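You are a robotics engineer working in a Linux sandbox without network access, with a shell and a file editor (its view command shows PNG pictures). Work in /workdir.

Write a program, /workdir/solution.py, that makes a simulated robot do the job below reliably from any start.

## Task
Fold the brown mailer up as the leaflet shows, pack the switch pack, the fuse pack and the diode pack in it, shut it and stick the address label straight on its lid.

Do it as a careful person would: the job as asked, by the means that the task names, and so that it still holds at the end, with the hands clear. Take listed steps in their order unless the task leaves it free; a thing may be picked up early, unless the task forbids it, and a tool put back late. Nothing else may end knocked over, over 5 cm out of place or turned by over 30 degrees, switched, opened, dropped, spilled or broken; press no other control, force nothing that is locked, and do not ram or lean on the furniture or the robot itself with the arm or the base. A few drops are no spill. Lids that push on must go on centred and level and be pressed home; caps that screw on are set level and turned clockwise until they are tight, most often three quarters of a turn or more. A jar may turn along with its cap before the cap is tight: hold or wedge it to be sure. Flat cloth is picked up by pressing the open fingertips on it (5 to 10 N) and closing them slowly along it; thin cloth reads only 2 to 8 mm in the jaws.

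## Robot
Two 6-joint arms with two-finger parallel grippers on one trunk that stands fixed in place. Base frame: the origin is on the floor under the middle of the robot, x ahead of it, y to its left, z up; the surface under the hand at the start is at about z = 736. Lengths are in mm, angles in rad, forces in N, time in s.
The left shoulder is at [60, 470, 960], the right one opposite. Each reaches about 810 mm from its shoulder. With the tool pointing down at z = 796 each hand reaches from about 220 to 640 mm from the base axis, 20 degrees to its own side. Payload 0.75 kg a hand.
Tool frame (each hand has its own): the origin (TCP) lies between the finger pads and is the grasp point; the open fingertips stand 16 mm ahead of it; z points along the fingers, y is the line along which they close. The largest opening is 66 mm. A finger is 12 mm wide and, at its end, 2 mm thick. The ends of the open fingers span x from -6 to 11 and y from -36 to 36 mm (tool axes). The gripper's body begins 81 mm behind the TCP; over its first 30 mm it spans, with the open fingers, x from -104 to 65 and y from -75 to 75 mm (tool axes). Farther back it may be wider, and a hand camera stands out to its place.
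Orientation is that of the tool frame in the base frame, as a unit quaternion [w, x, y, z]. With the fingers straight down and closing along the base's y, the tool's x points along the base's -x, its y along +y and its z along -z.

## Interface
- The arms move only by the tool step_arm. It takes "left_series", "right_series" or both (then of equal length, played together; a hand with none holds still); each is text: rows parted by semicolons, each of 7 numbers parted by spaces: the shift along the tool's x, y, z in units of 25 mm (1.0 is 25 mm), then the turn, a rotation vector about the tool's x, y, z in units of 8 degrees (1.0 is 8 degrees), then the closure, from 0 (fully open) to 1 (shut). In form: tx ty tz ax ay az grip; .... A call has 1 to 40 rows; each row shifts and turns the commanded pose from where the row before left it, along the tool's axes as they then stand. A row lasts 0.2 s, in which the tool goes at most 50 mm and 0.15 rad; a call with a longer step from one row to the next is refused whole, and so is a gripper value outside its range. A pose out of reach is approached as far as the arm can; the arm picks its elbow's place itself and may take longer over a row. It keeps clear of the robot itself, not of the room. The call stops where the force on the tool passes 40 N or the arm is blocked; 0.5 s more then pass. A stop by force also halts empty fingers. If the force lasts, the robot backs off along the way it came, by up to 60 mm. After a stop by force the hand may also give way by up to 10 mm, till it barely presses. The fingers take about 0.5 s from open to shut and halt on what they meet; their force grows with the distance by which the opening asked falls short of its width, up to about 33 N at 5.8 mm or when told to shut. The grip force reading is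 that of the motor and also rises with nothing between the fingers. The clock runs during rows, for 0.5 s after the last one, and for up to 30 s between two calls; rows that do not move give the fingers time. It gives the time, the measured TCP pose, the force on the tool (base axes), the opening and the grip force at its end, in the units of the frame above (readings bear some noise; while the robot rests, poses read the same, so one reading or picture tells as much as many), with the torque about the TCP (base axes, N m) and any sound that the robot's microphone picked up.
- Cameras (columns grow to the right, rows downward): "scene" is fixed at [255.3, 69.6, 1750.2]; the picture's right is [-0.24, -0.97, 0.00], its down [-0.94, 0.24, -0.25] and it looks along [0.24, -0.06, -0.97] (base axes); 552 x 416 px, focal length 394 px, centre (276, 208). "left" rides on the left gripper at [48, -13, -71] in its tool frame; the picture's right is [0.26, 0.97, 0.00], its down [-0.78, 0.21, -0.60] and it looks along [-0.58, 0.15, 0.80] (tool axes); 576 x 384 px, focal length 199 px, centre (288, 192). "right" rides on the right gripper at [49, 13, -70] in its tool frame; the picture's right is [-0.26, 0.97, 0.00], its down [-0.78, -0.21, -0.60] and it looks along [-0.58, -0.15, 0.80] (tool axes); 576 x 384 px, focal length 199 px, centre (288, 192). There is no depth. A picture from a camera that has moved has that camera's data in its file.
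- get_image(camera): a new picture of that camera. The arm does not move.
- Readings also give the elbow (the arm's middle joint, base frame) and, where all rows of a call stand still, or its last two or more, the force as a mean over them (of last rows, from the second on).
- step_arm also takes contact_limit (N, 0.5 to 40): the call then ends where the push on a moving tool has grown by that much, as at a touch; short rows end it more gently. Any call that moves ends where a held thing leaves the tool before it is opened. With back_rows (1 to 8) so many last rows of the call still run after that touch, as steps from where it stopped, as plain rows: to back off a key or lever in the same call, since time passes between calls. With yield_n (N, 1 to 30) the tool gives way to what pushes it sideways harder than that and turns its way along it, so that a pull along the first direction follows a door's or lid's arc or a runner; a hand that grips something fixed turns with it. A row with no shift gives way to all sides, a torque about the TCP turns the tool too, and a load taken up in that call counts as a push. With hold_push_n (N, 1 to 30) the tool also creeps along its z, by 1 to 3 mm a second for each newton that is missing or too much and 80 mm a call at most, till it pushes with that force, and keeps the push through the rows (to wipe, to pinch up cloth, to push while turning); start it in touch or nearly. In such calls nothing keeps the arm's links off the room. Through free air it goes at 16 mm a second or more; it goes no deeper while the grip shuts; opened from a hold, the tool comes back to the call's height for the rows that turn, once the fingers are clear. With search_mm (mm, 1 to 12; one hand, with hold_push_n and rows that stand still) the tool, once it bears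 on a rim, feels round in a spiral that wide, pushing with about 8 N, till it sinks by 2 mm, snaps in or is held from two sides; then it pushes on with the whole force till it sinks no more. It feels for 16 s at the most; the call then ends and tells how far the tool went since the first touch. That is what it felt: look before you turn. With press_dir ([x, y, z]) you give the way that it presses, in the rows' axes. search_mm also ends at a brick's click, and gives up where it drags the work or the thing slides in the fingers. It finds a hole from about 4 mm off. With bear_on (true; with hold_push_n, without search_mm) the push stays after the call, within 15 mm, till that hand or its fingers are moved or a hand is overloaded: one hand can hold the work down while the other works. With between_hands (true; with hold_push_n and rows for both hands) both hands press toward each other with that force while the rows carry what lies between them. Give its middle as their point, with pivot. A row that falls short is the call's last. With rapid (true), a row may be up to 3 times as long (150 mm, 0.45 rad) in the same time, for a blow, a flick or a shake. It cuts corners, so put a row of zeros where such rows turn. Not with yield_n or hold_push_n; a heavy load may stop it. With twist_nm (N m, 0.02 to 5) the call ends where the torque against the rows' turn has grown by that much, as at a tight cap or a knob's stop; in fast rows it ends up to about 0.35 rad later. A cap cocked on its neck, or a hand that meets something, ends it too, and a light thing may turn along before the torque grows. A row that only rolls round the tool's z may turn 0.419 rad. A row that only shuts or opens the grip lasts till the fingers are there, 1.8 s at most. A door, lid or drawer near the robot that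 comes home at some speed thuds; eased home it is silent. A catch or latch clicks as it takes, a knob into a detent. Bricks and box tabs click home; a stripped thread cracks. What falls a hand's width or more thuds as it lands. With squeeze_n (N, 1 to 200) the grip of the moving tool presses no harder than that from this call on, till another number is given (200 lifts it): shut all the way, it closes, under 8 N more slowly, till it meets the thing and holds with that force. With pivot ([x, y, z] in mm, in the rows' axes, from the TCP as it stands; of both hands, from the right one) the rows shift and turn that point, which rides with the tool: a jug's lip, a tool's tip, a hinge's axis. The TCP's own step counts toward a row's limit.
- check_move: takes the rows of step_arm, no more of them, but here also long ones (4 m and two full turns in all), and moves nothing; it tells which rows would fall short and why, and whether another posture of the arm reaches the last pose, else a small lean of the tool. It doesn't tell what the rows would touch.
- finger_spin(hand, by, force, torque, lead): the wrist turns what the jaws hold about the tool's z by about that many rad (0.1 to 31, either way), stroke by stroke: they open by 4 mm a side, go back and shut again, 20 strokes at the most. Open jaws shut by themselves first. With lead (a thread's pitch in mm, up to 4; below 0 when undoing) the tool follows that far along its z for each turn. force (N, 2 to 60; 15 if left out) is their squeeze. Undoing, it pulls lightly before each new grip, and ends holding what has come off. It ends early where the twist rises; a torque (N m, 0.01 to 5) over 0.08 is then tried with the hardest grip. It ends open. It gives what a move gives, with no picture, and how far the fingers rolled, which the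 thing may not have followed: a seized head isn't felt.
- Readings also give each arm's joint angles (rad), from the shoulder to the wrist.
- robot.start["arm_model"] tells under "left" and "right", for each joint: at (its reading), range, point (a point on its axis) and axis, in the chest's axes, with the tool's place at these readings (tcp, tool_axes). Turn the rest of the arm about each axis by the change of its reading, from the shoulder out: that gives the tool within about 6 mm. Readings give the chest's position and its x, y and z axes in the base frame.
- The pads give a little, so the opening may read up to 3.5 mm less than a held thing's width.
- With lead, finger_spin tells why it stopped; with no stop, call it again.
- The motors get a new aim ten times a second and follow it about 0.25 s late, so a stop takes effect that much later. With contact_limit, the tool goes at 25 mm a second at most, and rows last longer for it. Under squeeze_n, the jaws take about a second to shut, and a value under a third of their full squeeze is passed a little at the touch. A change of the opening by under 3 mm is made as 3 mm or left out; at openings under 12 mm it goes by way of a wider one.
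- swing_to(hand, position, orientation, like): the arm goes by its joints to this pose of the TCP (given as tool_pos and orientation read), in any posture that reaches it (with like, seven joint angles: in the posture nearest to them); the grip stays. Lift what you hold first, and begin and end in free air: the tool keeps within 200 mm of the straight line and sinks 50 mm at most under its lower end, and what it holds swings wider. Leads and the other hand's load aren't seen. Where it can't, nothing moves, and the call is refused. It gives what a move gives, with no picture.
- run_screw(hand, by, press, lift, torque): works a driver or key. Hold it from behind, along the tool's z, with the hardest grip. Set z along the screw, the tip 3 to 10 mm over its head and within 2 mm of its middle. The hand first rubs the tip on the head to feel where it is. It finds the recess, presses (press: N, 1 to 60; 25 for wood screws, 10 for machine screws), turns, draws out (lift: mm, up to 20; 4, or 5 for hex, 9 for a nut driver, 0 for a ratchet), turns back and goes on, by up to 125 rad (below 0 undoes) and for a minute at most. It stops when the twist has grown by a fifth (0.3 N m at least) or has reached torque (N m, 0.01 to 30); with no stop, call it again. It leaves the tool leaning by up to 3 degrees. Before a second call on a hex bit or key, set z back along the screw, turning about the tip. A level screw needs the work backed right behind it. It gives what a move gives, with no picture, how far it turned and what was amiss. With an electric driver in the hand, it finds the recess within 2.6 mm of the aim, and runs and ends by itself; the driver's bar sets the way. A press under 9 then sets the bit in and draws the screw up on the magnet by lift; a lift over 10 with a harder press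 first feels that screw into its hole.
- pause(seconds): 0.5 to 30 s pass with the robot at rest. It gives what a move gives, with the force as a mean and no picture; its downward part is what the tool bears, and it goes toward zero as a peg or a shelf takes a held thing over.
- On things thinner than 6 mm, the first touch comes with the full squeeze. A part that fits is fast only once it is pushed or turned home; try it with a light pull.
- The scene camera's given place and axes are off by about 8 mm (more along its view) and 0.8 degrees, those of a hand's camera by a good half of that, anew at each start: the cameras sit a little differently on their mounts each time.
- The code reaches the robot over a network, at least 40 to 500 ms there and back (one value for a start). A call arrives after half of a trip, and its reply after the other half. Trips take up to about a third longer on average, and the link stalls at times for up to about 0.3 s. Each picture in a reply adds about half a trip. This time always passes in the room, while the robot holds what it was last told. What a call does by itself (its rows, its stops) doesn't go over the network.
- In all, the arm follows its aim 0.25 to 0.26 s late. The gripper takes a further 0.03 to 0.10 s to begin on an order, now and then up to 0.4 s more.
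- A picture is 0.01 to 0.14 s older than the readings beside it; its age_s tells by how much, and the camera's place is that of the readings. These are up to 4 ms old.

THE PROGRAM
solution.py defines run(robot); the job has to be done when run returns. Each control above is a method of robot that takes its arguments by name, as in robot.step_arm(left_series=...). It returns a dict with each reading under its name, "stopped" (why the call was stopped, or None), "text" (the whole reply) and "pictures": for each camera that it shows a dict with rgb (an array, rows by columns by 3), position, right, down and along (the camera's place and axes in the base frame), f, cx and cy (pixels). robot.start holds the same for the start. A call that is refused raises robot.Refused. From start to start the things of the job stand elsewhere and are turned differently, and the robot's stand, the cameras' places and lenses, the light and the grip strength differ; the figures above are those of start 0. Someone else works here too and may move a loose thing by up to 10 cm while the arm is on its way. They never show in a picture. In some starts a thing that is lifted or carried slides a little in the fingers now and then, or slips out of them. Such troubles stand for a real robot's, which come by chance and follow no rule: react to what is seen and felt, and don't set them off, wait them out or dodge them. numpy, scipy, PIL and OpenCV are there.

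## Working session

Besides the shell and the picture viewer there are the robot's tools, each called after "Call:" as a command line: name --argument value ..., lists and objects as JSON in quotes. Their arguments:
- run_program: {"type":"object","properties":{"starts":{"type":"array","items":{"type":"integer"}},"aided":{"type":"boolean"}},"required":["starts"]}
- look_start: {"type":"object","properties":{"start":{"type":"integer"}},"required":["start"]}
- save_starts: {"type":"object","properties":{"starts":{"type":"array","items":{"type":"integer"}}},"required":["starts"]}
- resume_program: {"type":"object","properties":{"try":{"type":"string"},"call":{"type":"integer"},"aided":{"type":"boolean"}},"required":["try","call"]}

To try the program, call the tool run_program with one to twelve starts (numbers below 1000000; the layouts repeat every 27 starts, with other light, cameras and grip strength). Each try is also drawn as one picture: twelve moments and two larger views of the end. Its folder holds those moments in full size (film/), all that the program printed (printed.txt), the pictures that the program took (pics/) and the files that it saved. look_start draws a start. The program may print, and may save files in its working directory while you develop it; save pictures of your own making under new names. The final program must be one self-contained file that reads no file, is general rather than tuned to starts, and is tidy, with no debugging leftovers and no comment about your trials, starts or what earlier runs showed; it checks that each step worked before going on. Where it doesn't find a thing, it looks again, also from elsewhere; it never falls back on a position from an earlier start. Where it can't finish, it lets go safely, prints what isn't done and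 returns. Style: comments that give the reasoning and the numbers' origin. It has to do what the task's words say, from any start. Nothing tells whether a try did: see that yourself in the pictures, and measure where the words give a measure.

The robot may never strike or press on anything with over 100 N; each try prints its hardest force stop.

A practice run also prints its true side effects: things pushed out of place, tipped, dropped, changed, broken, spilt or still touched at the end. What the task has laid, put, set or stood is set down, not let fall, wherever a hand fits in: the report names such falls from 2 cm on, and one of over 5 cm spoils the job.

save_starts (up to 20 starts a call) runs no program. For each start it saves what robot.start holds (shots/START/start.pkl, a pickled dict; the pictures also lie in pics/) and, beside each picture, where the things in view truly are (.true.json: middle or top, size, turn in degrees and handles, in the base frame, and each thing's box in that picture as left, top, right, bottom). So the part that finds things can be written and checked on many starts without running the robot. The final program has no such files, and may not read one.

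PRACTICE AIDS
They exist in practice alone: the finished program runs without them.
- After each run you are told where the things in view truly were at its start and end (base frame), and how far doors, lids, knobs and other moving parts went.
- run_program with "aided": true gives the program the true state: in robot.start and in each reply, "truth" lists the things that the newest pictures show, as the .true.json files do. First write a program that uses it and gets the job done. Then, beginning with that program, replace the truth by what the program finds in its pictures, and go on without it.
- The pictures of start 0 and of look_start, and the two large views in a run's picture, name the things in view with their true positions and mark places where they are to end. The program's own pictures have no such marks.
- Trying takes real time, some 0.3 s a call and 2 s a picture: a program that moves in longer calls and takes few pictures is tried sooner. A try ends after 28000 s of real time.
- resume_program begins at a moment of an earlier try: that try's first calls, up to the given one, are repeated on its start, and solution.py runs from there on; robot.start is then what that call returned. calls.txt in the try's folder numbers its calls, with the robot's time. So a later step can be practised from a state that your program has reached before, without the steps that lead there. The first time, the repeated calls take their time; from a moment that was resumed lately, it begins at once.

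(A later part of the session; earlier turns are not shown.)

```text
truly, at the start (base frame, mm): brown mailer middle [357.0, -58.0, 737.0], turned 139.0 degrees; switch pack middle [356.0, 373.0, 743.0], turned -177.0 degrees; brown mailer inside top [354.0, -61.0, 738.0], turned 139.0 degrees; fuse pack middle [246.0, 251.0, 743.0], turned 73.0 degrees; diode pack middle [215.0, 326.0, 743.0], turned -83.0 degrees; address label middle [490.0, 290.0, 811.0], turned -71.0 degrees; brown mailer right outer wall middle [269.0, 17.0, 737.0], turned to -0.0 degrees (shut 90.0, open 0.0); brown mailer right wall top middle [243.0, 40.0, 737.0], turned to -0.0 degrees (shut 90.0, open 0.0); brown mailer right front ear middle [332.0, 70.0, 737.0], turned to -0.0 degrees (shut 90.0, open 0.0); brown mailer right back ear middle [226.0, -53.0, 737.0], turned to 0.0 degrees (shut 90.0, open 0.0); brown mailer right inner wall middle [217.0, 62.0, 737.0], turned to -0.0 degrees (shut 90.0, open 0.0); brown mailer front wall middle [410.0, 4.0, 737.0], turned to 0.0 degrees (shut 90.0, open 0.0); brown mailer back wall middle [302.0, -121.0, 737.0], turned to -0.0 degrees (shut 90.0, open 0.0); brown mailer right lid wing middle [177.0, -121.0, 737.0], turned to 0.0 degrees (shut 90.0, open 0.0); brown mailer lid middle [249.0, -183.0, 737.0], turned to -0.0 degrees (shut 90.0, open 0.0); brown mailer left outer wall middle [444.0, -133.0, 737.0], turned to -0.0 degrees (shut 90.0, open 0.0)
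truly, at the end (base frame, mm): address label middle [367.0, -163.0, 799.0], turned 132.0 degrees; case cover middle [488.0, -560.0, 795.0], turned -85.0 degrees; thumb screw middle [465.0, -460.0, 794.0], turned -85.0 degrees; torch body middle [488.0, -560.0, 772.0], turned -85.0 degrees; scrap tray middle [366.0, -768.0, 748.0], turned -85.0 degrees; grip clip middle [532.0, -521.0, 779.0], turned -85.0 degrees; label feeder middle [546.0, 310.0, 773.0], turned -71.0 degrees; dead battery middle [566.0, -757.0, 750.0], turned -79.0 degrees
truly, parts that move: brown mailer right outer wall turns from 90 (shut) to 0 (open) degrees: -0 at the start, -0 to 90.4 on the way, 89.6 at the end; brown mailer right wall top turns from 90 (shut) to 0 (open) degrees: -0 at the start, -0.1 to 141.7 on the way, 85.2 at the end; brown mailer right front ear turns from 90 (shut) to 0 (open) degrees: -0 at the start, -2.3 to 126.2 on the way, 89.4 at the end; brown mailer right back ear turns from 90 (shut) to 0 (open) degrees: 0 at the start, -1.1 to 147.1 on the way, 89.4 at the end; brown mailer right inner wall turns from 90 (shut) to 0 (open) degrees: -0 at the start, -0 to 99.6 on the way, 94.1 at the end; brown mailer front wall turns from 90 (shut) to 0 (open) degrees: 0 at the start, 0 to 136.4 on the way, 89.2 at the end; brown mailer back wall turns from 90 (shut) to 0 (open) degrees: -0 at the start, -0 to 137.5 on the way, 91.2 at the end; brown mailer right lid wing turns from 90 (shut) to 0 (open) degrees: 0 at the start, 0 to 160.6 on the way, 90.7 at the end
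The mailer is packed, shut and labelled.
test

start 160: the program crashed; ended at 1883 s after 900 calls; force stops 5, the hardest at 51 N; side effects: none; picture: runs/145_start160/film.png
truly, at the start (base frame, mm): brown mailer middle [262.0, -189.0, 740.0], turned -125.0 degrees; switch pack middle [292.0, 118.0, 746.0], turned 124.0 degrees; brown mailer inside top [265.0, -191.0, 741.0], turned -125.0 degrees; fuse pack middle [269.0, 33.0, 746.0], turned -149.0 degrees; diode pack middle [483.0, -74.0, 746.0], turned 64.0 degrees; address label middle [424.0, 85.0, 814.0], turned -111.0 degrees; label feeder middle [480.0, 63.0, 776.0], turned -111.0 degrees; brown mailer left inner wall middle [367.0, -39.0, 740.0], turned to -0.0 degrees (shut 90.0, open 0.0); brown mailer back wall middle [330.0, -237.0, 740.0], turned to -0.0 degrees (shut 90.0, open 0.0); brown mailer left back ear middle [387.0, -152.0, 740.0], turned to 0.0 degrees (shut 90.0, open 0.0); brown mailer lid middle [396.0, -284.0, 740.0], turned to -0.0 degrees (shut 90.0, open 0.0); brown mailer left lid wing middle [451.0, -206.0, 740.0], turned to 0.0 degrees (shut 90.0, open 0.0); brown mailer left wall top middle [348.0, -66.0, 740.0], turned to -0.0 degrees (shut 90.0, open 0.0); brown mailer left front ear middle [254.0, -58.0, 740.0], turned to -0.0 degrees (shut 90.0, open 0.0); brown mailer left outer wall middle [328.0, -95.0, 740.0], turned to -0.0 degrees (shut 90.0, open 0.0); brown mailer right back ear middle [270.0, -320.0, 740.0], turned to 0.0 degrees (shut 90.0, open 0.0)
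truly, at the end (base frame, mm): brown mailer middle [370.0, -202.0, 740.0], turned -130.0 degrees; address label middle [424.0, 85.0, 814.0], turned -111.0 degrees; brown mailer right wall top middle [319.0, -264.0, 803.0], turned to 87.2 degrees (shut 90.0, open 0.0); brown mailer lid middle [371.0, -203.0, 811.0], turned to 79.6 degrees (shut 90.0, open 0.0); brown mailer right lid wing middle [322.0, -256.0, 788.0], turned to 90.5 degrees (shut 90.0, open 0.0); brown mailer tuck flap middle [333.0, -171.0, 792.0], turned to 98.4 degrees (shut 90.0, open 0.0); brown mailer right inner wall middle [321.0, -261.0, 772.0], turned to 92.1 degrees (shut 90.0, open 0.0); brown mailer right outer wall middle [316.0, -266.0, 771.0], turned to 89.6 degrees (shut 90.0, open 0.0); brown mailer front wall middle [330.0, -169.0, 771.0], turned to 89.6 degrees (shut 90.0, open 0.0); brown mailer back wall middle [409.0, -235.0, 771.0], turned to 90.6 degrees (shut 90.0, open 0.0); brown mailer left wall top middle [421.0, -141.0, 802.0], turned to 94.8 degrees (shut 90.0, open 0.0); brown mailer left lid wing middle [414.0, -146.0, 788.0], turned to 90.6 degrees (shut 90.0, open 0.0); brown mailer left outer wall middle [424.0, -138.0, 771.0], turned to 89.6 degrees (shut 90.0, open 0.0); label feeder middle [480.0, 63.0, 776.0], turned -111.0 degrees; leaflet middle [688.0, -389.0, 871.0], turned -98.0 degrees
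truly, parts that move: brown mailer left inner wall turns from 90 (shut) to 0 (open) degrees: -0 at the start, -0 to 92.6 on the way, 84.5 at the end; brown mailer back wall turns from 90 (shut) to 0 (open) degrees: -0 at the start, -0 to 140.4 on the way, 90.6 at the end; brown mailer left back ear turns from 90 (shut) to 0 (open) degrees: 0 at the start, -1 to 144.6 on the way, 89.4 at the end; brown mailer lid turns from 90 (shut) to 0 (open) degrees: -0 at the start, -1.2 to 80.3 on the way, 79.6 at the end; brown mailer left lid wing turns from 90 (shut) to 0 (open) degrees: 0 at the start, -2.5 to 161.3 on the way, 90.6 at the end; brown mailer left wall top turns from 90 (shut) to 0 (open) degrees: -0 at the start, -0.1 to 139 on the way, 94.8 at the end; brown mailer left front ear turns from 90 (shut) to 0 (open) degrees: -0 at the start, -3.1 to 121.8 on the way, 89.4 at the end; brown mailer left outer wall turns from 90 (shut) to 0 (open) degrees: -0 at the start, -0 to 90.4 on the way, 89.6 at the end
test
```

```bash
cd /workdir; cat /tmp/all.txt; echo; N=30 W=190 ./k.sh 145
```

```text
0:d2t7s0 1:d4t7s0 2:d2t5s0 3:d3t5s0 4:d1t13s0 5:d4t5s0 6:d3t7s0 7:d3t5s0 8:d1t6s0 9:d5t7s0 10:d2t6s0 11:d3t6s0 12:d3t8s0 13:d3t5s0 14:d3t5s0 15:d4t5s0 16:d2t5s0 17:d2t9s0 18:d3t8s0 19:d8t5s0 20:d12t7s0 21:d3t8s0 22:d3t6s0 23:d2t10s0 24:d4t11s0 25:d6t7s0 26:d1t8s0 
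== 145_start135
== 145_start137
74 tip blank up D D D @145 > 
   ! it has not worked.
== 145_start139
503 roll L side in t t @529 click541 ERR548[Li-59] > LFe89 Lo90 Lt88 Li92
   ! it has not worked.
555 press L side home @558 ERR568[LBe+21] > Lt95 Li84
   ! it has not worked.
723 crease tuck flap @726 > lid5 tuck40
   ! it has not worked.
744 shut lid @749 > lid50 Rt95 Ri84
   ! it has not worked.
802 shut lid t @818 > lid49
   ! it has not worked.
875 shut lid @879 > lid50 tuck40
   ! it has not worked.
937 shut lid @941 > lid51
   ! it has not worked.
1001 shut lid t @1017 > lid52
   ! it has not worked.
1078 shut lid t @1092 > lid52
   ! it has not worked.
1119 open lid again @1123 > lid-5
1142 2192s count:2812 < work:2798 < main:3003 < run:2945 GiveUp('6 tries to shut the lid have failed')
== 145_start142
599 shut lid @603 ERR623[tuck+12] > lid91 tuck88 Rt95 Ri84
633 1387s STOP row 3 (right hand): the force on the to
623 label False [187,19,69]/-41/41
   ! a move was cut short 
636 1391s STOP row 6 (right hand): the force on the to
   ! a move was cut short 
== 145_start143
75 tip blank up D @96 > 
   ! it has not worked.
== 145_start150
== 145_start152
== 145_start154
== 145_start155
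86 tip blank up D D D D D D D D D left hand out of reach, approached as fa267 > 
   ! a move was cut short 
612 roll R side in t @626 ERR633[B+14] click637 left hand out of reach, approached as fa638 > F88 B88 Ro90 Ri97
   ! a move was cut short 
649 press R side home @652 > Rt95 Ri84
   ! it has not worked.
991 crease tuck flap > 
   ! there is no place on the table where the arms can do this.
999 label False [-292,332,76]/-2/0
   ! there is no place on the table where the arms can do this.
1006 label False [-262,336,76]/-3/0
   ! there is no place on the table where the arms can do this.
1013 label False [-263,335,76]/-2/0
   ! there is no place on the table where the arms can do this.
1020 label False [-277,325,76]/-0/0
   ! there is no place on the table where the arms can do this.
1027 label False [-261,336,76]/-3/0
   ! there is no place on the table where the arms can do this.
1034 label False [-263,335,76]/-2/0
   ! there is no place on the table where the arms can do this.
1041 2293s count:2812 < work:2798 < main:3003 < run:2945 GiveUp('6 tries to lay the label on have failed')
== 145_start156
58 131s STOP row 5 (left hand): the held thing left 
room
   ! the switch pack is not in the hand.
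== 145_start159
== 145_start160
792 press lid home @795 ERR803[tuck+10] > 
   ! it has not worked.
818 1702s STOP row 5 (right hand): the force on the to
810 press lid home @813 > 
   ! a move was cut short 
836 1743s STOP row 5 (right hand): the force on the to
828 press lid home @831 > 
   ! a move was cut short 
855 1784s STOP row 5 (right hand): the force on the to
846 press lid home @849 > 
   ! a move was cut short 
865 1805s recover ERR865[Lw+10]
872 1823s STOP row 5 (right hand): the force on the to
865 press lid home @868 > 
   ! a move was cut short 
890 1861s STOP row 5 (right hand): the force on the to
882 press lid home @885 > 
   ! a move was cut short 
900 1882s count:2812 < work:2798 < main:3003 < run:2945 GiveUp('6 tries to press the lid home have failed')
```

```bash
cd /workdir && grep -h 'DELIVER.*label' runs/145*/log.txt | cut -c1-220
```

```text
855 1728s DELIVER 825 label pick832l L@[-8,-12,63] az-117 el11 r271 f0 R@[40,16,64] az-30 el68 r180 f0 seen[18, 5]/0 [19,7,65]/0/3
661 1436s DELIVER 630 label pick639l L@[-8,-12,61] az-139 el10 r273 f0 R@[40,16,63] az90 el68 r180 f0 seen[22, 6]/-1 [20,7,65]/-1/3
635 1389s DELIVER 623 label False [187,19,69]/-41/41
667 1459s DELIVER 646 label R@[44,-12,67] az-62 el11 r88 f0 L@[-4,16,66] az150 el68 r180 f0 seen[17, 7]/0 [13,4,65]/1/3
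662 1428s DELIVER 635 label pick641l L@[-8,-12,66] az-121 el11 r272 f0 R@[40,16,66] az90 el68 r180 f0 seen[21, 4]/1 [22,4,64]/-0/3
814 1702s DELIVER 763 label D pick792l L@[-8,-12,63] az-134 el10 r271 f0 R@[40,16,64] az90 el68 r180 f0 seen[19, 7]/-0 [18,5,65]/-1/3
678 1331s DELIVER 634 label D pick656l L@[-8,-12,63] az-122 el12 r272 f0 R@[40,16,65] az90 el68 r180 f0 seen[21, 7]/0 [20,10,63]/0/3
921 1703s DELIVER 859 label D pick900l L@[18,-12,64] az-104 el12 r270 f0 R@[40,16,65] az30 el68 r90 f0 seen[22, 3]/1 [16,2,65]/1/2
999 2155s DELIVER 999 label False [-292,332,76]/-2/0
1006 2178s DELIVER 1006 label False [-262,336,76]/-3/0
1013 2201s DELIVER 1013 label False [-263,335,76]/-2/0
1020 2224s DELIVER 1020 label False [-277,325,76]/-0/0
1027 2248s DELIVER 1027 label False [-261,336,76]/-3/0
1034 2270s DELIVER 1034 label False [-263,335,76]/-2/0
648 1374s DELIVER 621 label pick627l L@[-8,-12,62] az-121 el11 r272 f0 R@[40,16,64] az90 el68 r180 f0 seen[17, 5]/-0 [18,7,64]/0/3
753 1426s DELIVER 727 label pick734l L@[44,-12,70] az-58 el12 r89 f0 R@[-4,16,68] az150 el68 r180 f0 seen[20, 7]/2 [23,6,64]/3/3
```

```bash
cd /workdir && grep -v SAVED runs/145_start155/log.txt | awk '$1>=900 && $1<=1006' | cut -c1-200
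```

```text
901 1925s look 2 fit464 (357.7,-72.6)/-89.8 F90 B90 tuck-2 RBe90 RFe90 Ro90 Rt90 Ri90 Rw92 LBe90 LFe90 Lo90 Lt90 Li90 | 
901 1925s FOLD 860 R wing t @875 > Rw91
905 1935s look 2 fit349 (357.3,-72.5)/-89.7 F90 B90 tuck-2 RBe90 RFe90 Ro90 Rt90 Ri90 Rw92 LBe90 LFe90 Lo90 Lt90 Li90 | 
905 1935s engage L@[-112,175,0] az160 el0 r90 f40 R@[28,-94,2] az-90 el0 r270 f0
911 1944s look 1 fit164 (356.2,-72.6)/-89.8 F89 B90 tuck-2 RBe90 RFe90 Ro90 Rt90 Ri90 Rw92 LBe90 LFe90 Lo90 Lt90 Li90 | 
925 1975s look 2 fit362 (356.9,-72.1)/-89.9 F90 B90 lid2 tuck-2 RBe90 RFe90 Ro90 Rt90 Ri90 Rw92 LBe90 LFe90 Lo90 Lt90 Li90 Lw91 | 
925 1975s FOLD 901 L wing @905 > Lw91
928 1989s look 1 fit193 (357.2,-71.2)/-89.7 F90 B90 lid2 tuck-2 RBe90 RFe90 Ro90 Rt90 Ri90 Rw92 LBe90 LFe90 Lo90 Lt90 Li90 Lw91 | 
932 2004s tow R@[-28,-94,2] az-78 el0 r270 f0(380.0,-160.0)/-140.0
934 2004s look 1 fit212 (376.6,-160.9)/-140.3 F90 B90 lid2 tuck-2 RBe90 RFe90 Ro90 Rt90 Ri90 Rw92 LBe90 LFe90 Lo90 Lt90 Li90 Lw91 | 
937 2012s look 1 fit266 (375.7,-159.9)/-139.5 F90 B90 lid2 tuck-2 RBe90 RFe90 Ro90 Rt90 Ri90 Rw92 LBe90 LFe90 Lo90 Lt90 Li90 Lw91 | 
937 2012s engage R@[-30,250,2] az90 el0 r90 f0
947 2043s look 2 fit462 (384.4,-174.7)/-139.5 F90 B90 lid2 tuck46 RBe90 RFe90 Ro90 Rt90 Ri90 Rw93 LBe90 LFe90 Lo90 Lt90 Li90 Lw89 | 
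947 2043s FOLD 925 crease tuck flap t @937 > tuck46
951 2052s look 2 fit805 (385.6,-174.5)/-139.7 F90 B90 lid2 tuck46 RBe90 RFe90 Ro90 Rt90 Ri90 Rw93 LBe90 LFe90 Lo90 Lt90 Li90 Lw89 | 
951 2052s engage R@[30,214,0] az80 el0 r90 f0 L@[-82,-36,66] az-150 el43 r270 f0
965 2070s look 1 fit426 (385.1,-173.5)/-139.6 F90 B90 lid2 tuck46 RBe90 RFe90 Ro90 Rt90 Ri90 Rw93 LBe90 LFe90 Lo90 Lt90 Li90 Lw89 | 
980 2102s look 2 fit-145 (321.7,-105.3)/-89.9 F90 B90 lid40 tuck29 RBe90 RFe90 Ro90 Rt90 Ri90 Rw86 LBe90 LFe90 Lo90 Lt90 Li90 Lw89 | tip-59 lid-51 tuck-59 d23/-1
980 2102s FOLD 947 shut lid @951 ERR980[tip-59 lid-51 tuck-59 d23/-1] > lid91 tuck88 tip59
980 2102s SETBACK the mailer does not look as expected.
984 2117s look 0 fit-116 (191.7,24.7)/-119.9 F90 B90 lid40 tuck29 RBe90 RFe90 Ro90 Rt90 Ri90 Rw86 LBe90 LFe90 Lo90 Lt90 Li90 Lw89 | tip-66 lid-51 tuck-60 d523/17
986 2117s look 0 fit4 (137.9,-275.4)/-95.2 F90 B90 lid40 tuck29 RBe90 RFe90 Ro90 Rt90 Ri90 Rw86 LBe90 LFe90 Lo90 Lt90 Li90 Lw89 | tip-65 lid-51 tuck-60 d827/41
991 2129s look 2 fit-249 (121.7,-199.3)/-122.6 F90 B90 lid18 tuck26 RBe90 RFe90 Ro90 Rt90 Ri90 Rw86 LBe90 LFe90 Lo90 Lt90 Li90 Lw87 | tip-48 lid-74 tuck-62 d31/1
991 2129s FOLD 991 crease tuck flap > 
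991 2129s SETBACK there is no place on the table where the arms can do this.
994 2145s look 0 fit4 (135.7,-294.7)/-95.3 F90 B90 lid18 tuck26 RBe90 RFe90 Ro90 Rt90 Ri90 Rw86 LBe90 LFe90 Lo90 Lt90 Li90 Lw87 | tip-61 lid-73 tuck-62 d833/35
999 2155s look 2 fit-297 (136.3,-294.8)/-96.3 F90 B90 lid103 tuck26 RBe90 RFe90 Ro90 Rt90 Ri90 Rw86 LBe90 LFe90 Lo90 Lt90 Li90 Lw87 | tip-39 lid+12 tuck-62 d165/68
999 2155s DELIVER 999 label False [-292,332,76]/-2/0
999 2155s SETBACK there is no place on the table where the arms can do this.
1001 2167s look 0 fit5 (139.1,-270.0)/-95.4 F90 B90 lid103 tuck26 RBe90 RFe90 Ro90 Rt90 Ri90 Rw86 LBe90 LFe90 Lo90 Lt90 Li90 Lw87 | tip-179 lid+12 tuck-62 d1060/74
1006 2178s look 2 fit-5 (139.0,-270.0)/-95.5 F90 B90 lid103 tuck26 RBe90 RFe90 Ro90 Rt90 Ri90 Rw86 LBe90 LFe90 Lo90 Lt90 Li90 Lw87 | tip-179 lid+12 tuck-62 d1060/74
1006 2178s recover thud1000
1006 2178s DELIVER 1006 label False [-262,336,76]/-3/0
1006 2178s SETBACK there is no place on the table where the arms can do this.
```

View /workdir/runs/145_start155/film.png

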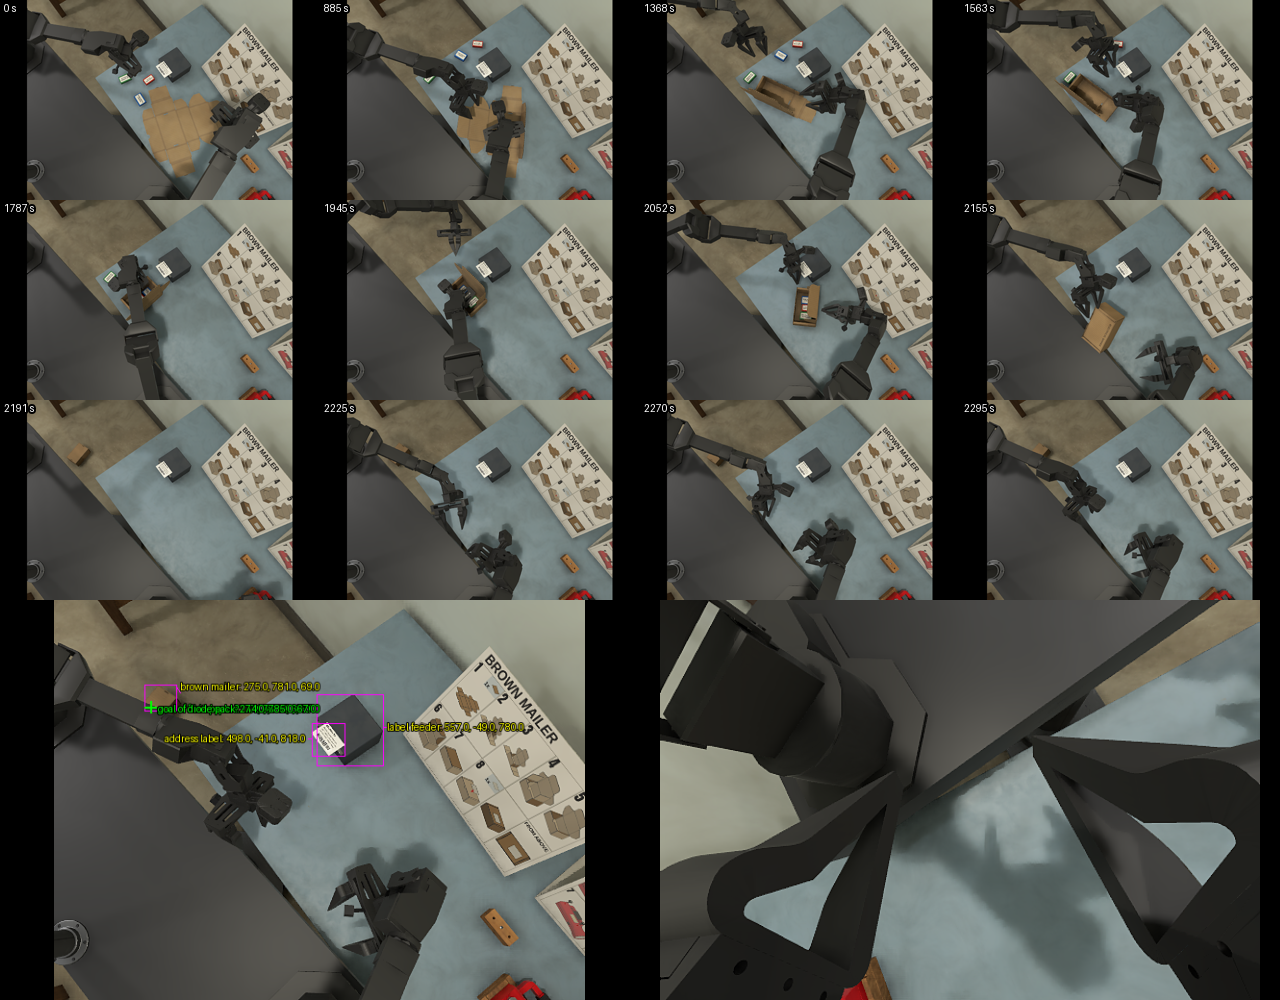

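```bash
cd /workdir/dev && python3 tr4.py 145_start155 951 982 | cut -c1-200; cat views.py | head -30
```

```text
952 M-1,0,2/-0/0 l -91,-45,99 e2,-2,-7 f4,-25,2 w0 r 39,73,185 e2,1,-2 f2,-1,4 w60
953 M-1,0,2/-0/0 l -92,-41,120 e1,2,14 f0,0,-7 w0 r 39,73,185 e2,1,-2 f3,-2,4 w60
954 M-1,0,2/-0/0 l -94,-45,108 e-1,-2,2 f0,4,4 w0 r 39,73,185 e2,1,-2 f2,-2,4 w60
955 M-1,0,2/-0/0 l -83,-38,74 e-2,-3,1 f2,-17,4 w0 r 39,73,185 e2,1,-2 f4,-1,4 w60
956 M-1,0,2/-0/0 l -82,-36,76 e-2,0,2 f1,-24,4 w0 r 39,73,185 e2,1,-2 f3,-1,3 w60
957 M-1,0,2/-0/0 l -82,-37,71 e-2,-1,-3 f3,-26,3 w0 r 39,73,185 e2,1,-2 f2,-1,3 w60
958 M-1,0,2/1/0 l -80,-36,88 e1,0,15 f-4,30,-5 w0 r 39,73,185 e2,1,-2 f3,0,4 w60
959 M-1,0,2/1/0 l -79,-37,74 e1,-2,1 f3,-26,4 w0 r 39,73,185 e2,1,-2 f3,0,5 w60
960 M-1,0,2/1/0 l -79,-37,74 e1,-2,0 f1,-14,5 w0 r 39,73,185 e2,1,-2 f2,-1,3 w60
961 M-1,0,2/1/0 l -79,-38,71 e2,-2,-2 f1,-15,4 w0 r 39,73,185 e2,1,-2 f3,-1,3 w60
962 M-1,0,2/-0/0 l -79,-37,67 e2,-2,-1 f2,-17,12 w0 r 39,73,185 e2,1,-2 f4,-1,3 w60 Lt93 Li86
963 M-1,0,2/-0/0 l -78,-38,66 e2,-2,-1 f1,11,10 w0 r 39,73,185 e2,1,-2 f3,-1,3 w60 Lt95 Li84
966 M0,0,2/-0/0 l -78,-36,66 e2,-2,-1 f1,11,11 w0 r 36,72,184 e0,0,-3 f1,0,1 w60
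967 M0,0,2/-0/0 l -78,-36,66 e2,-2,-1 f1,10,10 w0 r 29,47,159 e-3,2,-3 f-2,3,4 w60
968 M0,0,2/-0/0 l -78,-36,66 e2,-2,-1 f0,9,10 w0 r 32,45,165 e0,0,2 f-11,6,-6 w60
969 M0,0,2/-0/0 l -78,-36,66 e2,-2,-1 f0,10,10 w0 r 34,43,163 e2,-2,1 f-3,2,1 w60
970 M0,0,2/-0/0 l -78,-36,66 e2,-2,-1 f0,10,11 w0 r 34,43,163 e2,-2,0 f10,-7,1 w60
971 M0,0,2/-0/0 l -78,-36,66 e2,-2,-1 f0,9,10 w0 r 32,44,163 e1,-1,0 f8,-5,3 w60
972 M0,0,2/-0/0 l -78,-36,66 e2,-2,-1 f0,9,10 w0 r 30,40,160 e0,2,1 f-2,3,5 w60
973 M0,0,2/-0/0 l -78,-36,66 e2,-2,-1 f1,10,11 w0 r 31,-53,59 e-9,12,-71 f-3,-1,6 w66 lid91 tuck89
974 M0,0,2/-0/0 l -78,-36,66 e2,-2,-1 f-1,8,11 w0 r 41,-63,130 e0,2,-1 f1,0,-8 w66
975 M-27,-18,28/-0/15 l -90,-44,112 e1,-1,8 f-3,27,-6 w0 r 41,-63,130 e0,2,-1 f1,1,-9 w66 tip15
976 M23,-108,55/49/58 l -72,-116,131 e0,-1,4 f-2,15,-7 w66 r 41,-63,130 e0,1,-1 f1,0,-7 w66 Lt84 Li95 tip58
977 M22,-107,54/51/58 l -72,-116,132 e0,-1,4 f-1,14,-7 w66 r 67,-40,167 e-1,0,1 f0,1,-8 w66
981 M-17,-23,91/3/59 l -85,39,170 e-1,-3,3 f11,10,-6 w66 r 81,-10,170 e0,1,1 f0,0,-7 w66
982 M-15,-19,91/5/59 l -86,39,170 e-1,-3,3 f10,10,-7 w66 r 75,-16,214 e-1,1,1 f1,1,-8 w66 Lt88 Li91
import sys,glob,json,gzip,pickle,re; sys.path[:0]=['/workdir']
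from lib import *; from lp import entries
from PIL import Image
def run_views(run):
    """n -> function giving the View; and entries"""
    d='/workdir/runs/'+run; E=entries(run)
    z=pickle.load(gzip.open(sorted(glob.glob(d+'/state_*'),key=lambda s:int(s.split('_')[-1][:-3]))[-1]))
    pics=sorted((f for f in glob.glob(d+'/pics/*.png') if not f.split('/')[-1].startswith('000')),key=lambda f:int(f.split('/')[-1].split('_')[0]))
    ns=[n for n,e in E.items() if e['call']=='get_image']; assert len(ns)==len(pics),(len(ns),len(pics))
    F=dict(zip(ns,pics))
    def view(n):
        f,e=F[n],E[n]; p=json.load(open(f[:-3]+'json')); p['rgb']=np.array(Image.open(f).convert('RGB')); c=e['camera']
        if c=='scene': pose=z['rig']['scene_pose']
        else:
            sent,q,sense,push,zero,trim,foot,mount=e['cmd'][c]
            k=n
            while c+'_tool_pos' not in E[k]: k-=1
            rep=pose_of(Rotation.from_quat(np.roll(E[k][c+'_orientation'],-1)).as_matrix(),E[k][c+'_tool_pos'])
            pose=foot@forward(SHOULDER[c],backward(SHOULDER[c],rep)+zero)@mount
        return View(p,pose,z['rig']['table_colours'][c])
    return E,F,view
```

```bash
cd /workdir && grep -v SAVED runs/145_start160/log.txt | awk '$1>=740 && $1<=830' | grep -v ' look [01]' | cut -c1-200; cd dev;  python3 tr4.py 145_start160 772 802 | cut -c1-200
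```

```text
744 1544s tow R@[-55,-94,2] az-65 el0 r270 f0(320.0,-160.0)/-90.0
754 1563s tow R@[-28,-94,2] az-78 el0 r270 f0(380.0,-220.0)/-120.0
759 1571s engage R@[-30,250,2] az102 el0 r90 f0
768 1592s FOLD 734 crease tuck flap t t @759 > tuck43
772 1601s look 2 fit639 (393.8,-230.6)/-120.3 F90 B90 lid4 tuck41 RBe90 RFe90 Ro90 Rt90 Ri90 Rw90 LBe90 LFe90 Lo90 Lt90 Li90 Lw93 | 
772 1601s engage R@[30,214,0] az80 el0 r90 f0 L@[-82,-36,66] az-150 el32 r225 f0
792 1638s look 2 fit463 (380.0,-228.0)/-128.0 F90 B90 lid80 tuck100 RBe90 RFe90 Ro90 Rt90 Ri90 Rw90 LBe90 LFe90 Lo90 Lt90 Li90 Lw93 | 
792 1638s FOLD 768 shut lid @772 > lid79 tuck99 Lt95 Li84
795 1647s engage R@[-30,200,0] az180 el80 r135 f0
803 1661s FOLD 792 press lid home @795 ERR803[tuck+10] > 
803 1661s SETBACK it has not worked.
810 1683s look 2 fit496 (379.9,-229.5)/-127.7 F90 B90 lid80 tuck105 RBe90 RFe90 Ro90 Rt90 Ri90 Rw90 LBe90 LFe90 Lo90 Lt90 Li90 Lw98 | 
813 1693s engage R@[-30,200,0] az180 el80 r135 f0
818 1702s STOP row 5 (right hand): the force on the to
820 1704s FOLD 810 press lid home @813 > 
820 1704s SETBACK a move was cut short 
828 1724s look 2 fit551 (380.0,-217.1)/-127.8 F90 B90 lid80 tuck100 RBe90 RFe90 Ro90 Rt90 Ri90 Rw90 LBe90 LFe90 Lo90 Lt90 Li90 Lw98 | 
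773 M0,-2,3/0/0 l -97,-40,104 e-2,1,-2 f6,19,-7 w0 r 32,73,187 e-2,2,-1 f8,-12,1 w60
774 M0,-2,3/0/0 l -81,-33,73 e0,0,-3 f-7,-16,6 w0 r 32,73,187 e-2,2,-1 f7,-12,2 w60
775 M0,-2,3/0/0 l -80,-32,79 e1,1,3 f6,18,-9 w0 r 32,73,187 e-2,2,-1 f8,-12,2 w60
776 M0,-2,3/0/0 l -80,-32,78 e0,1,2 f1,4,2 w0 r 32,73,187 e-2,2,-1 f7,-12,1 w60
777 M0,-2,3/0/0 l -81,-33,70 e0,-1,0 f3,8,9 w0 r 32,73,187 e-2,2,-1 f8,-12,1 w60 Lt93 Li87
778 M0,-2,3/0/0 l -81,-33,70 e0,0,0 f1,4,10 w0 r 32,73,187 e-2,2,-1 f8,-11,1 w60 Lt95 Li85
781 M-1,-3,3/0/0 l -83,-34,70 e0,0,0 f1,4,11 w0 r 35,72,189 e-2,2,2 f-12,16,-3 w60
782 M-1,-3,3/0/0 l -83,-34,70 e0,0,0 f1,4,11 w0 r 29,46,165 e-3,3,2 f-10,15,-5 w60
783 M-1,-3,3/0/0 l -83,-34,70 e0,0,0 f1,3,11 w0 r 31,44,162 e-1,1,-1 f-13,14,-4 w60
784 M-1,-3,3/0/0 l -83,-34,70 e0,0,0 f1,3,10 w0 r 30,38,160 e0,2,0 f-9,15,-4 w60
785 M-1,-4,3/-1/0 l -83,-33,70 e0,0,0 f2,2,12 w0 r 33,-39,69 e-7,26,-62 f-4,14,30 w66 lid80 tuck98
786 M3,-14,3/-8/0 l -82,-34,70 e0,-1,0 f1,1,11 w0 r 47,-64,123 e6,1,-7 f0,0,-9 w66
787 M3,-14,3/-8/0 l -97,-41,108 e-1,2,2 f8,18,-7 w0 r 47,-64,123 e6,1,-7 f0,1,-9 w66
788 M3,-14,3/-8/0 l -107,-40,194 e-1,0,-1 f-5,-20,0 w66 r 47,-64,123 e6,1,-7 f0,1,-8 w66
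789 M3,-14,3/-8/0 l -107,-40,194 e-1,0,-1 f-5,-19,-1 w66 r 37,-20,166 e0,0,-2 f10,-4,-1 w66
793 M-1,-1,3/-0/0 r -31,-33,136 e-1,2,0 f13,-2,-1 w0
796 M0,-1,3/0/0 r -31,-33,136 e0,1,0 f14,-3,-1 w0
797 M0,-1,3/0/0 r -27,-32,92 e-1,2,1 f-2,0,5 w0
798 M0,-1,3/0/0 r -27,-34,92 e-1,0,1 f2,2,4 w0
799 M0,-1,3/0/0 r -27,-34,83 e-1,0,2 f-3,1,5 w0
800 M1,-2,3/0/0 r -32,-35,120 e-1,1,0 f1,0,-8 w0
801 M1,-2,3/0/0 r -62,-95,184 e1,0,-1 f0,0,-6 w66
```

```bash
cd /workdir && grep -v SAVED runs/145_start139/log.txt | awk '$1>=670 && $1<=880' | grep -v ' look [01]' | cut -c1-200; cd dev;  python3 tr4.py 145_start139 752 772 | cut -c1-200
```

```text
680 1279s look 2 fit398 (456.9,38.8)/71.1 F90 B90 RBe90 RFe90 Ro90 Rt90 Ri90 Rw88 LBe90 LFe90 Lo90 Lt90 Li90 | 
680 1279s FOLD 646 R wing t @659 > Rw88
688 1308s tow R@[-28,-94,2] az-115 el0 r90 f0(460.0,40.0)/-30.0
698 1330s tow L@[-28,-94,2] az-102 el0 r90 f0(460.0,20.0)/-60.0
704 1341s look 2 fit335 (458.5,20.8)/-60.0 F90 B90 RBe90 RFe90 Ro90 Rt90 Ri90 Rw88 LBe90 LFe90 Lo90 Lt90 Li90 | 
704 1341s engage L@[-112,175,0] az160 el0 r270 f40 R@[-20,-94,2] az-65 el0 r270 f0
723 1374s look 2 fit469 (457.1,20.2)/-60.0 F90 B90 RBe90 RFe90 Ro90 Rt90 Ri90 Rw91 LBe90 LFe90 Lo90 Lt90 Li90 Lw91 | 
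723 1374s FOLD 680 L wing t t @704 > Lw92
726 1385s engage L@[30,250,2] az115 el0 r270 f0
737 1409s look 2 fit671 (492.9,41.9)/-59.2 F90 B90 lid6 tuck37 RBe90 RFe90 Ro90 Rt90 Ri90 Rw87 LBe90 LFe90 Lo90 Lt90 Li90 Lw92 | 
737 1409s FOLD 723 crease tuck flap @726 > lid5 tuck40
737 1409s SETBACK it has not worked.
744 1425s look 2 fit699 (491.3,40.3)/-59.2 F90 B90 lid6 tuck40 RBe90 RFe90 Ro90 Rt90 Ri90 Rw90 LBe90 LFe90 Lo90 Lt90 Li90 Lw91 | 
749 1439s look 2 fit741 (491.2,40.6)/-59.3 F90 B90 lid6 tuck40 RBe90 RFe90 Ro90 Rt90 Ri90 Rw90 LBe90 LFe90 Lo90 Lt90 Li90 Lw91 | 
749 1439s engage L@[-30,214,0] az120 el0 r270 f0 R@[82,-15,66] az-30 el43 r135 f0
770 1472s look 2 fit622 (500.4,42.5)/-65.3 F90 B90 lid51 tuck39 RBe90 RFe90 Ro90 Rt90 Ri90 Rw90 LBe90 LFe90 Lo90 Lt90 Li90 Lw96 | 
770 1472s FOLD 744 shut lid @749 > lid50 Rt95 Ri84
770 1472s SETBACK it has not worked.
778 1494s look 2 fit563 (500.8,43.3)/-65.4 F90 B90 lid51 tuck37 RBe90 RFe90 Ro90 Rt90 Ri90 Rw90 LBe90 LFe90 Lo90 Lt90 Li90 Lw98 | 
782 1503s look 2 fit552 (501.4,43.6)/-65.5 F90 B90 lid51 tuck37 RBe90 RFe90 Ro90 Rt90 Ri90 Rw90 LBe90 LFe90 Lo90 Lt90 Li90 Lw98 | 
782 1503s engage L@[-30,271,3] az-150 el55 r135 f-15 R@[82,-15,66] az-30 el43 r135 f0
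802 1542s look 2 fit730 (502.1,43.5)/-65.9 F90 B90 lid-7 tuck43 RBe90 RFe90 Ro90 Rt90 Ri90 Rw88 LBe90 LFe90 Lo90 Lt90 Li90 Lw92 | 
802 1542s FOLD 778 open lid again @782 > lid-5
812 1572s tow L@[55,-94,2] az-115 el0 r270 f0(460.0,0.0)/-140.0
818 1582s look 2 fit675 (459.5,1.3)/-139.7 F90 B90 lid-7 tuck43 RBe90 RFe90 Ro90 Rt90 Ri90 Rw88 LBe90 LFe90 Lo90 Lt90 Li90 Lw92 | 
818 1582s engage R@[30,214,0] az70 el0 r90 f0 L@[-82,-36,66] az-150 el43 r225 f0
838 1612s look 2 fit498 (466.7,-1.8)/-135.0 F90 B90 lid51 tuck39 RBe90 RFe90 Ro90 Rt90 Ri90 Rw88 LBe90 LFe90 Lo90 Lt90 Li90 Lw95 | 
838 1612s FOLD 802 shut lid t @818 > lid49
838 1612s SETBACK it has not worked.
847 1638s look 2 fit551 (465.6,-1.6)/-135.1 F90 B90 lid51 tuck39 RBe90 RFe90 Ro90 Rt90 Ri90 Rw91 LBe90 LFe90 Lo90 Lt90 Li90 Lw92 | 
852 1653s look 2 fit562 (466.6,-2.8)/-135.1 F90 B90 lid51 tuck39 RBe90 RFe90 Ro90 Rt90 Ri90 Rw91 LBe90 LFe90 Lo90 Lt90 Li90 Lw92 | 
852 1653s engage R@[0,271,3] az-30 el55 r135 f-15 L@[-82,-36,66] az-150 el43 r225 f0
875 1686s look 2 fit649 (467.4,-3.3)/-135.1 F90 B90 lid-5 tuck50 RBe90 RFe90 Ro90 Rt90 Ri90 Rw93 LBe90 LFe90 Lo90 Lt90 Li90 Lw93 | 
875 1686s FOLD 847 open lid again @852 > lid-5 tuck52
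879 1695s look 2 fit693 (467.6,-3.3)/-135.0 F90 B90 lid-5 tuck50 RBe90 RFe90 Ro90 Rt90 Ri90 Rw93 LBe90 LFe90 Lo90 Lt90 Li90 Lw93 | 
879 1695s engage R@[30,214,0] az70 el0 r90 f0 L@[-82,-15,66] az-150 el43 r225 f0
752 M2,-1,2/-1/0 l -50,63,185 e-1,0,-2 f-3,-2,3 w60 r 79,-12,77 e-1,0,2 f-1,-14,3 w0
753 M2,-1,2/-1/0 l -50,63,185 e-1,0,-2 f-2,-2,3 w60 r 79,-11,77 e-1,1,2 f0,1,3 w0
754 M2,-1,2/-1/0 l -50,63,185 e-1,0,-2 f-4,-3,2 w60 r 80,-11,77 e0,0,1 f-1,5,2 w0
755 M2,-1,2/-1/0 l -50,63,185 e-1,0,-2 f-3,-3,2 w60 r 81,-14,70 e0,-2,0 f0,11,11 w0 Rt91 Ri88
756 M2,-1,2/-1/0 l -50,63,185 e-1,0,-2 f-2,-2,3 w60 r 80,-13,70 e0,-2,0 f-1,-7,12 w0 Rt95 Ri85
759 M2,-1,2/-1/0 l -50,63,184 e-1,0,-2 f-9,-9,2 w60 r 80,-13,70 e0,-2,0 f-2,-6,12 w0
760 M2,-1,2/-1/0 l -35,41,159 e-1,1,-3 f2,3,4 w60 r 80,-13,70 e0,-2,0 f-1,-8,12 w0
761 M2,-1,2/-1/0 l -35,40,161 e-1,1,-1 f-16,-13,1 w60 r 80,-13,70 e0,-2,0 f-1,-6,12 w0
762 M2,-1,2/-1/0 l -31,35,158 e-1,1,-1 f4,4,3 w60 r 80,-13,70 e0,-2,0 f-1,-7,13 w0 lid7
763 M6,7,2/-7/0 l -29,-49,66 e31,15,-58 f11,5,12 w66 r 81,-13,70 e1,-2,0 f-1,-5,13 w0 lid86 tuck37
764 M5,8,2/-7/0 l -58,-63,127 e2,1,4 f12,2,-4 w66 r 80,-13,70 e0,-2,0 f1,-5,13 w0 lid50 tuck40
765 M5,8,2/-7/0 l -59,-63,127 e1,0,4 f14,1,-4 w66 r 92,-18,116 e-1,2,8 f0,20,-5 w0
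766 M5,8,2/-7/0 l -59,-63,127 e1,0,4 f13,2,-4 w66 r 93,-44,190 e-1,-1,7 f-1,-2,-7 w66
767 M5,8,2/-7/0 l -85,-53,189 e0,0,1 f1,-1,-7 w66 r 93,-44,190 e-1,-1,7 f1,-4,-7 w66
771 M2,-1,2/-1/0 l -81,-72,189 e0,0,1 f1,0,-6 w66 r 103,-50,240 e0,-2,7 f0,-2,-7 w66
772 M2,-1,2/-1/0
```

```bash
cd /workdir && grep -h DELIVER runs/145_start160/log.txt | cut -c1-200; sed -n 1,60p src/20_mailer.py; grep -n '^PACK\|^LABEL' src/*.py; cat dev/pk.py
```

```text
636 1306s DELIVER 612 switch pack pick625r @628 seen[-33, 1]/90 [-31,3,12]/90/0
657 1342s DELIVER 636 fuse pack pick646r @649 seen[7, -2]/-90 [8,0,12]/-89/0
677 1382s DELIVER 657 diode pack pick668r @671 seen[38, 6]/-90 [40,7,12]/-89/0
# ---------------------------------------------------------------------------
# The mailer
# ---------------------------------------------------------------------------
# Its frame lies on the table under the middle of the bottom, with x along the
# long side and y toward the lid.  The outlines are the die-cut shape of the
# flat blank in that frame.  Hinges lie halfway up the card, and their angles
# count from flat (0) toward the finished box (90).

CARD = 3.0
MID = CARD / 2
BOX_HEIGHT = 65.0
SIDES, ENDS = {'right': 1, 'left': -1}, {'back': 1, 'front': -1}


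def opposite(side):
    return 'left' if side == 'right' else 'right'


def side_panels(side):
    return [f'{side} {part}' for part in ('outer wall', 'wall top', 'inner wall')]


def ears_of(side):
    return [f'{side} {end} ear' for end in ENDS]


def held_by(side):
    """The hinges that stand square once this side is home."""
    return [*side_panels(side), *ears_of(side), 'back wall', 'front wall']


Panel = namedtuple('Panel', 'parent hinge outward outline')


def mirrored(half):
    return half + [(-x, y) for x, y in half[::-1] if x]


def die_cut():
    panels = {}

    def add(name, parent, hinge, outward, outline, flip=(1, 1)):
        outline = np.array(outline, float) * flip
        if cv2.contourArea(outline.astype(np.float32), True) < 0:
            outline = outline[::-1]
        panels[name] = Panel(parent, np.r_[np.multiply(hinge, flip), MID],
                             np.r_[np.multiply(outward, flip), 0.0], outline)

    # The bottom's angle is how far the mailer is tipped up about its back edge.
    add('bottom', None, (0, 51.5), (0, -1), mirrored([(83.2, -51.5), (83.2, 51.5)]))
    add('front wall', 'bottom', (0, -51.5), (0, -1),
        mirrored([(0, -103.3), (7.5, -106.2), (11.3, -114.3), (80, -114.3), (80, -51.5)]))
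    add('back wall', 'bottom', (0, 51.5), (0, 1), mirrored([(80, 51.5), (80, 114.5)]))
    add('lid', 'back wall', (0, 114.5), (0, 1), mirrored([(72.3, 114.5), (72.3, 213.8)]))
    add('tuck', 'lid', (0, 213.8), (0, 1),
        mirrored([(67.5, 213.8), (67.5, 251), (64.9, 261), (57.5, 268.3), (47.5, 271)]))
    for side, sx in SIDES.items():
        for end, sy in ENDS.items():
            add(f'{side} {end} ear', f'{end} wall', (80, 83), (1, 0),
                [(80, 54.8), (124.5, 54.8), (127.5, 58), (127.5, 96.5), (102.5, 111.2), (80, 112.5)], (sx, sy))
src/50_room.py:5:PACKS = {'switch pack': (56.0, 40.0), 'fuse pack': (52.0, 32.0), 'diode pack': (58.0, 36.0)}
src/50_room.py:6:PACK_HEIGHT = 16.0
src/50_room.py:7:LABEL = (70.0, 46.0)
src/50_room.py:8:LABEL_HEIGHT = 75.5
src/75_packing.py:12:PACK_PLACES = {'switch pack': (-32, -32, 3), 'fuse pack': (14, 2, 8), 'diode pack': (41, 37, 8)}
src/75_packing.py:14:LABEL_PLACE = turn(X, 180, (0, 82, 0)) @ shift(18 * X)
src/75_packing.py:15:LABEL_SLOPE = 13  # of the hand that takes the label; any flatter, and it would meet the table
src/80_fetching.py:5:PACK_SQUEEZE = 12  # the packs are light cartons
"""pk.py run name first last"""
import sys,glob; sys.path[:0]=['/workdir']
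from lib import *; from lp import entries
def tip(e,n):
    sent,q,sense,push,zero,trim,foot,mount=e['cmd'][n]
    rep=pose_of(Rotation.from_quat(np.roll(e[n+'_orientation'],-1)).as_matrix(),e[n+'_tool_pos'])
    return apply(foot@forward(SHOULDER[n],backward(SHOULDER[n],rep)+zero),TIP)
I=lambda v:','.join('%d'%round(x) for x in v)
a=sys.argv[1:]
for run,name,f,l in zip(a[::4],a[1::4],a[2::4],a[3::4]):
    E=entries(run); o=[]; c=None; last=None
    for n in range(int(f),int(l)+1):
        e=E.get(n) or {}; t={x['name']:x for x in e.get('truth') or []}.get(name+' pack')
        if t: c=t['centre']
        if c and e.get('call')=='step_arm':
            arm=min(('left','right'),key=lambda k:norm(tip(e,k)-c))
            s=(f"{I(c)}/{t['yaw']:.0f}/{t.get('tilt')}" if t else '?')+f" w{e[arm+'_gripper_width']:.0f}"
            if s!=last: o.append(f"{n} t{I(tip(e,arm)-c)} {s}")
            last=s
    print(run,*o,sep=' | ')
```

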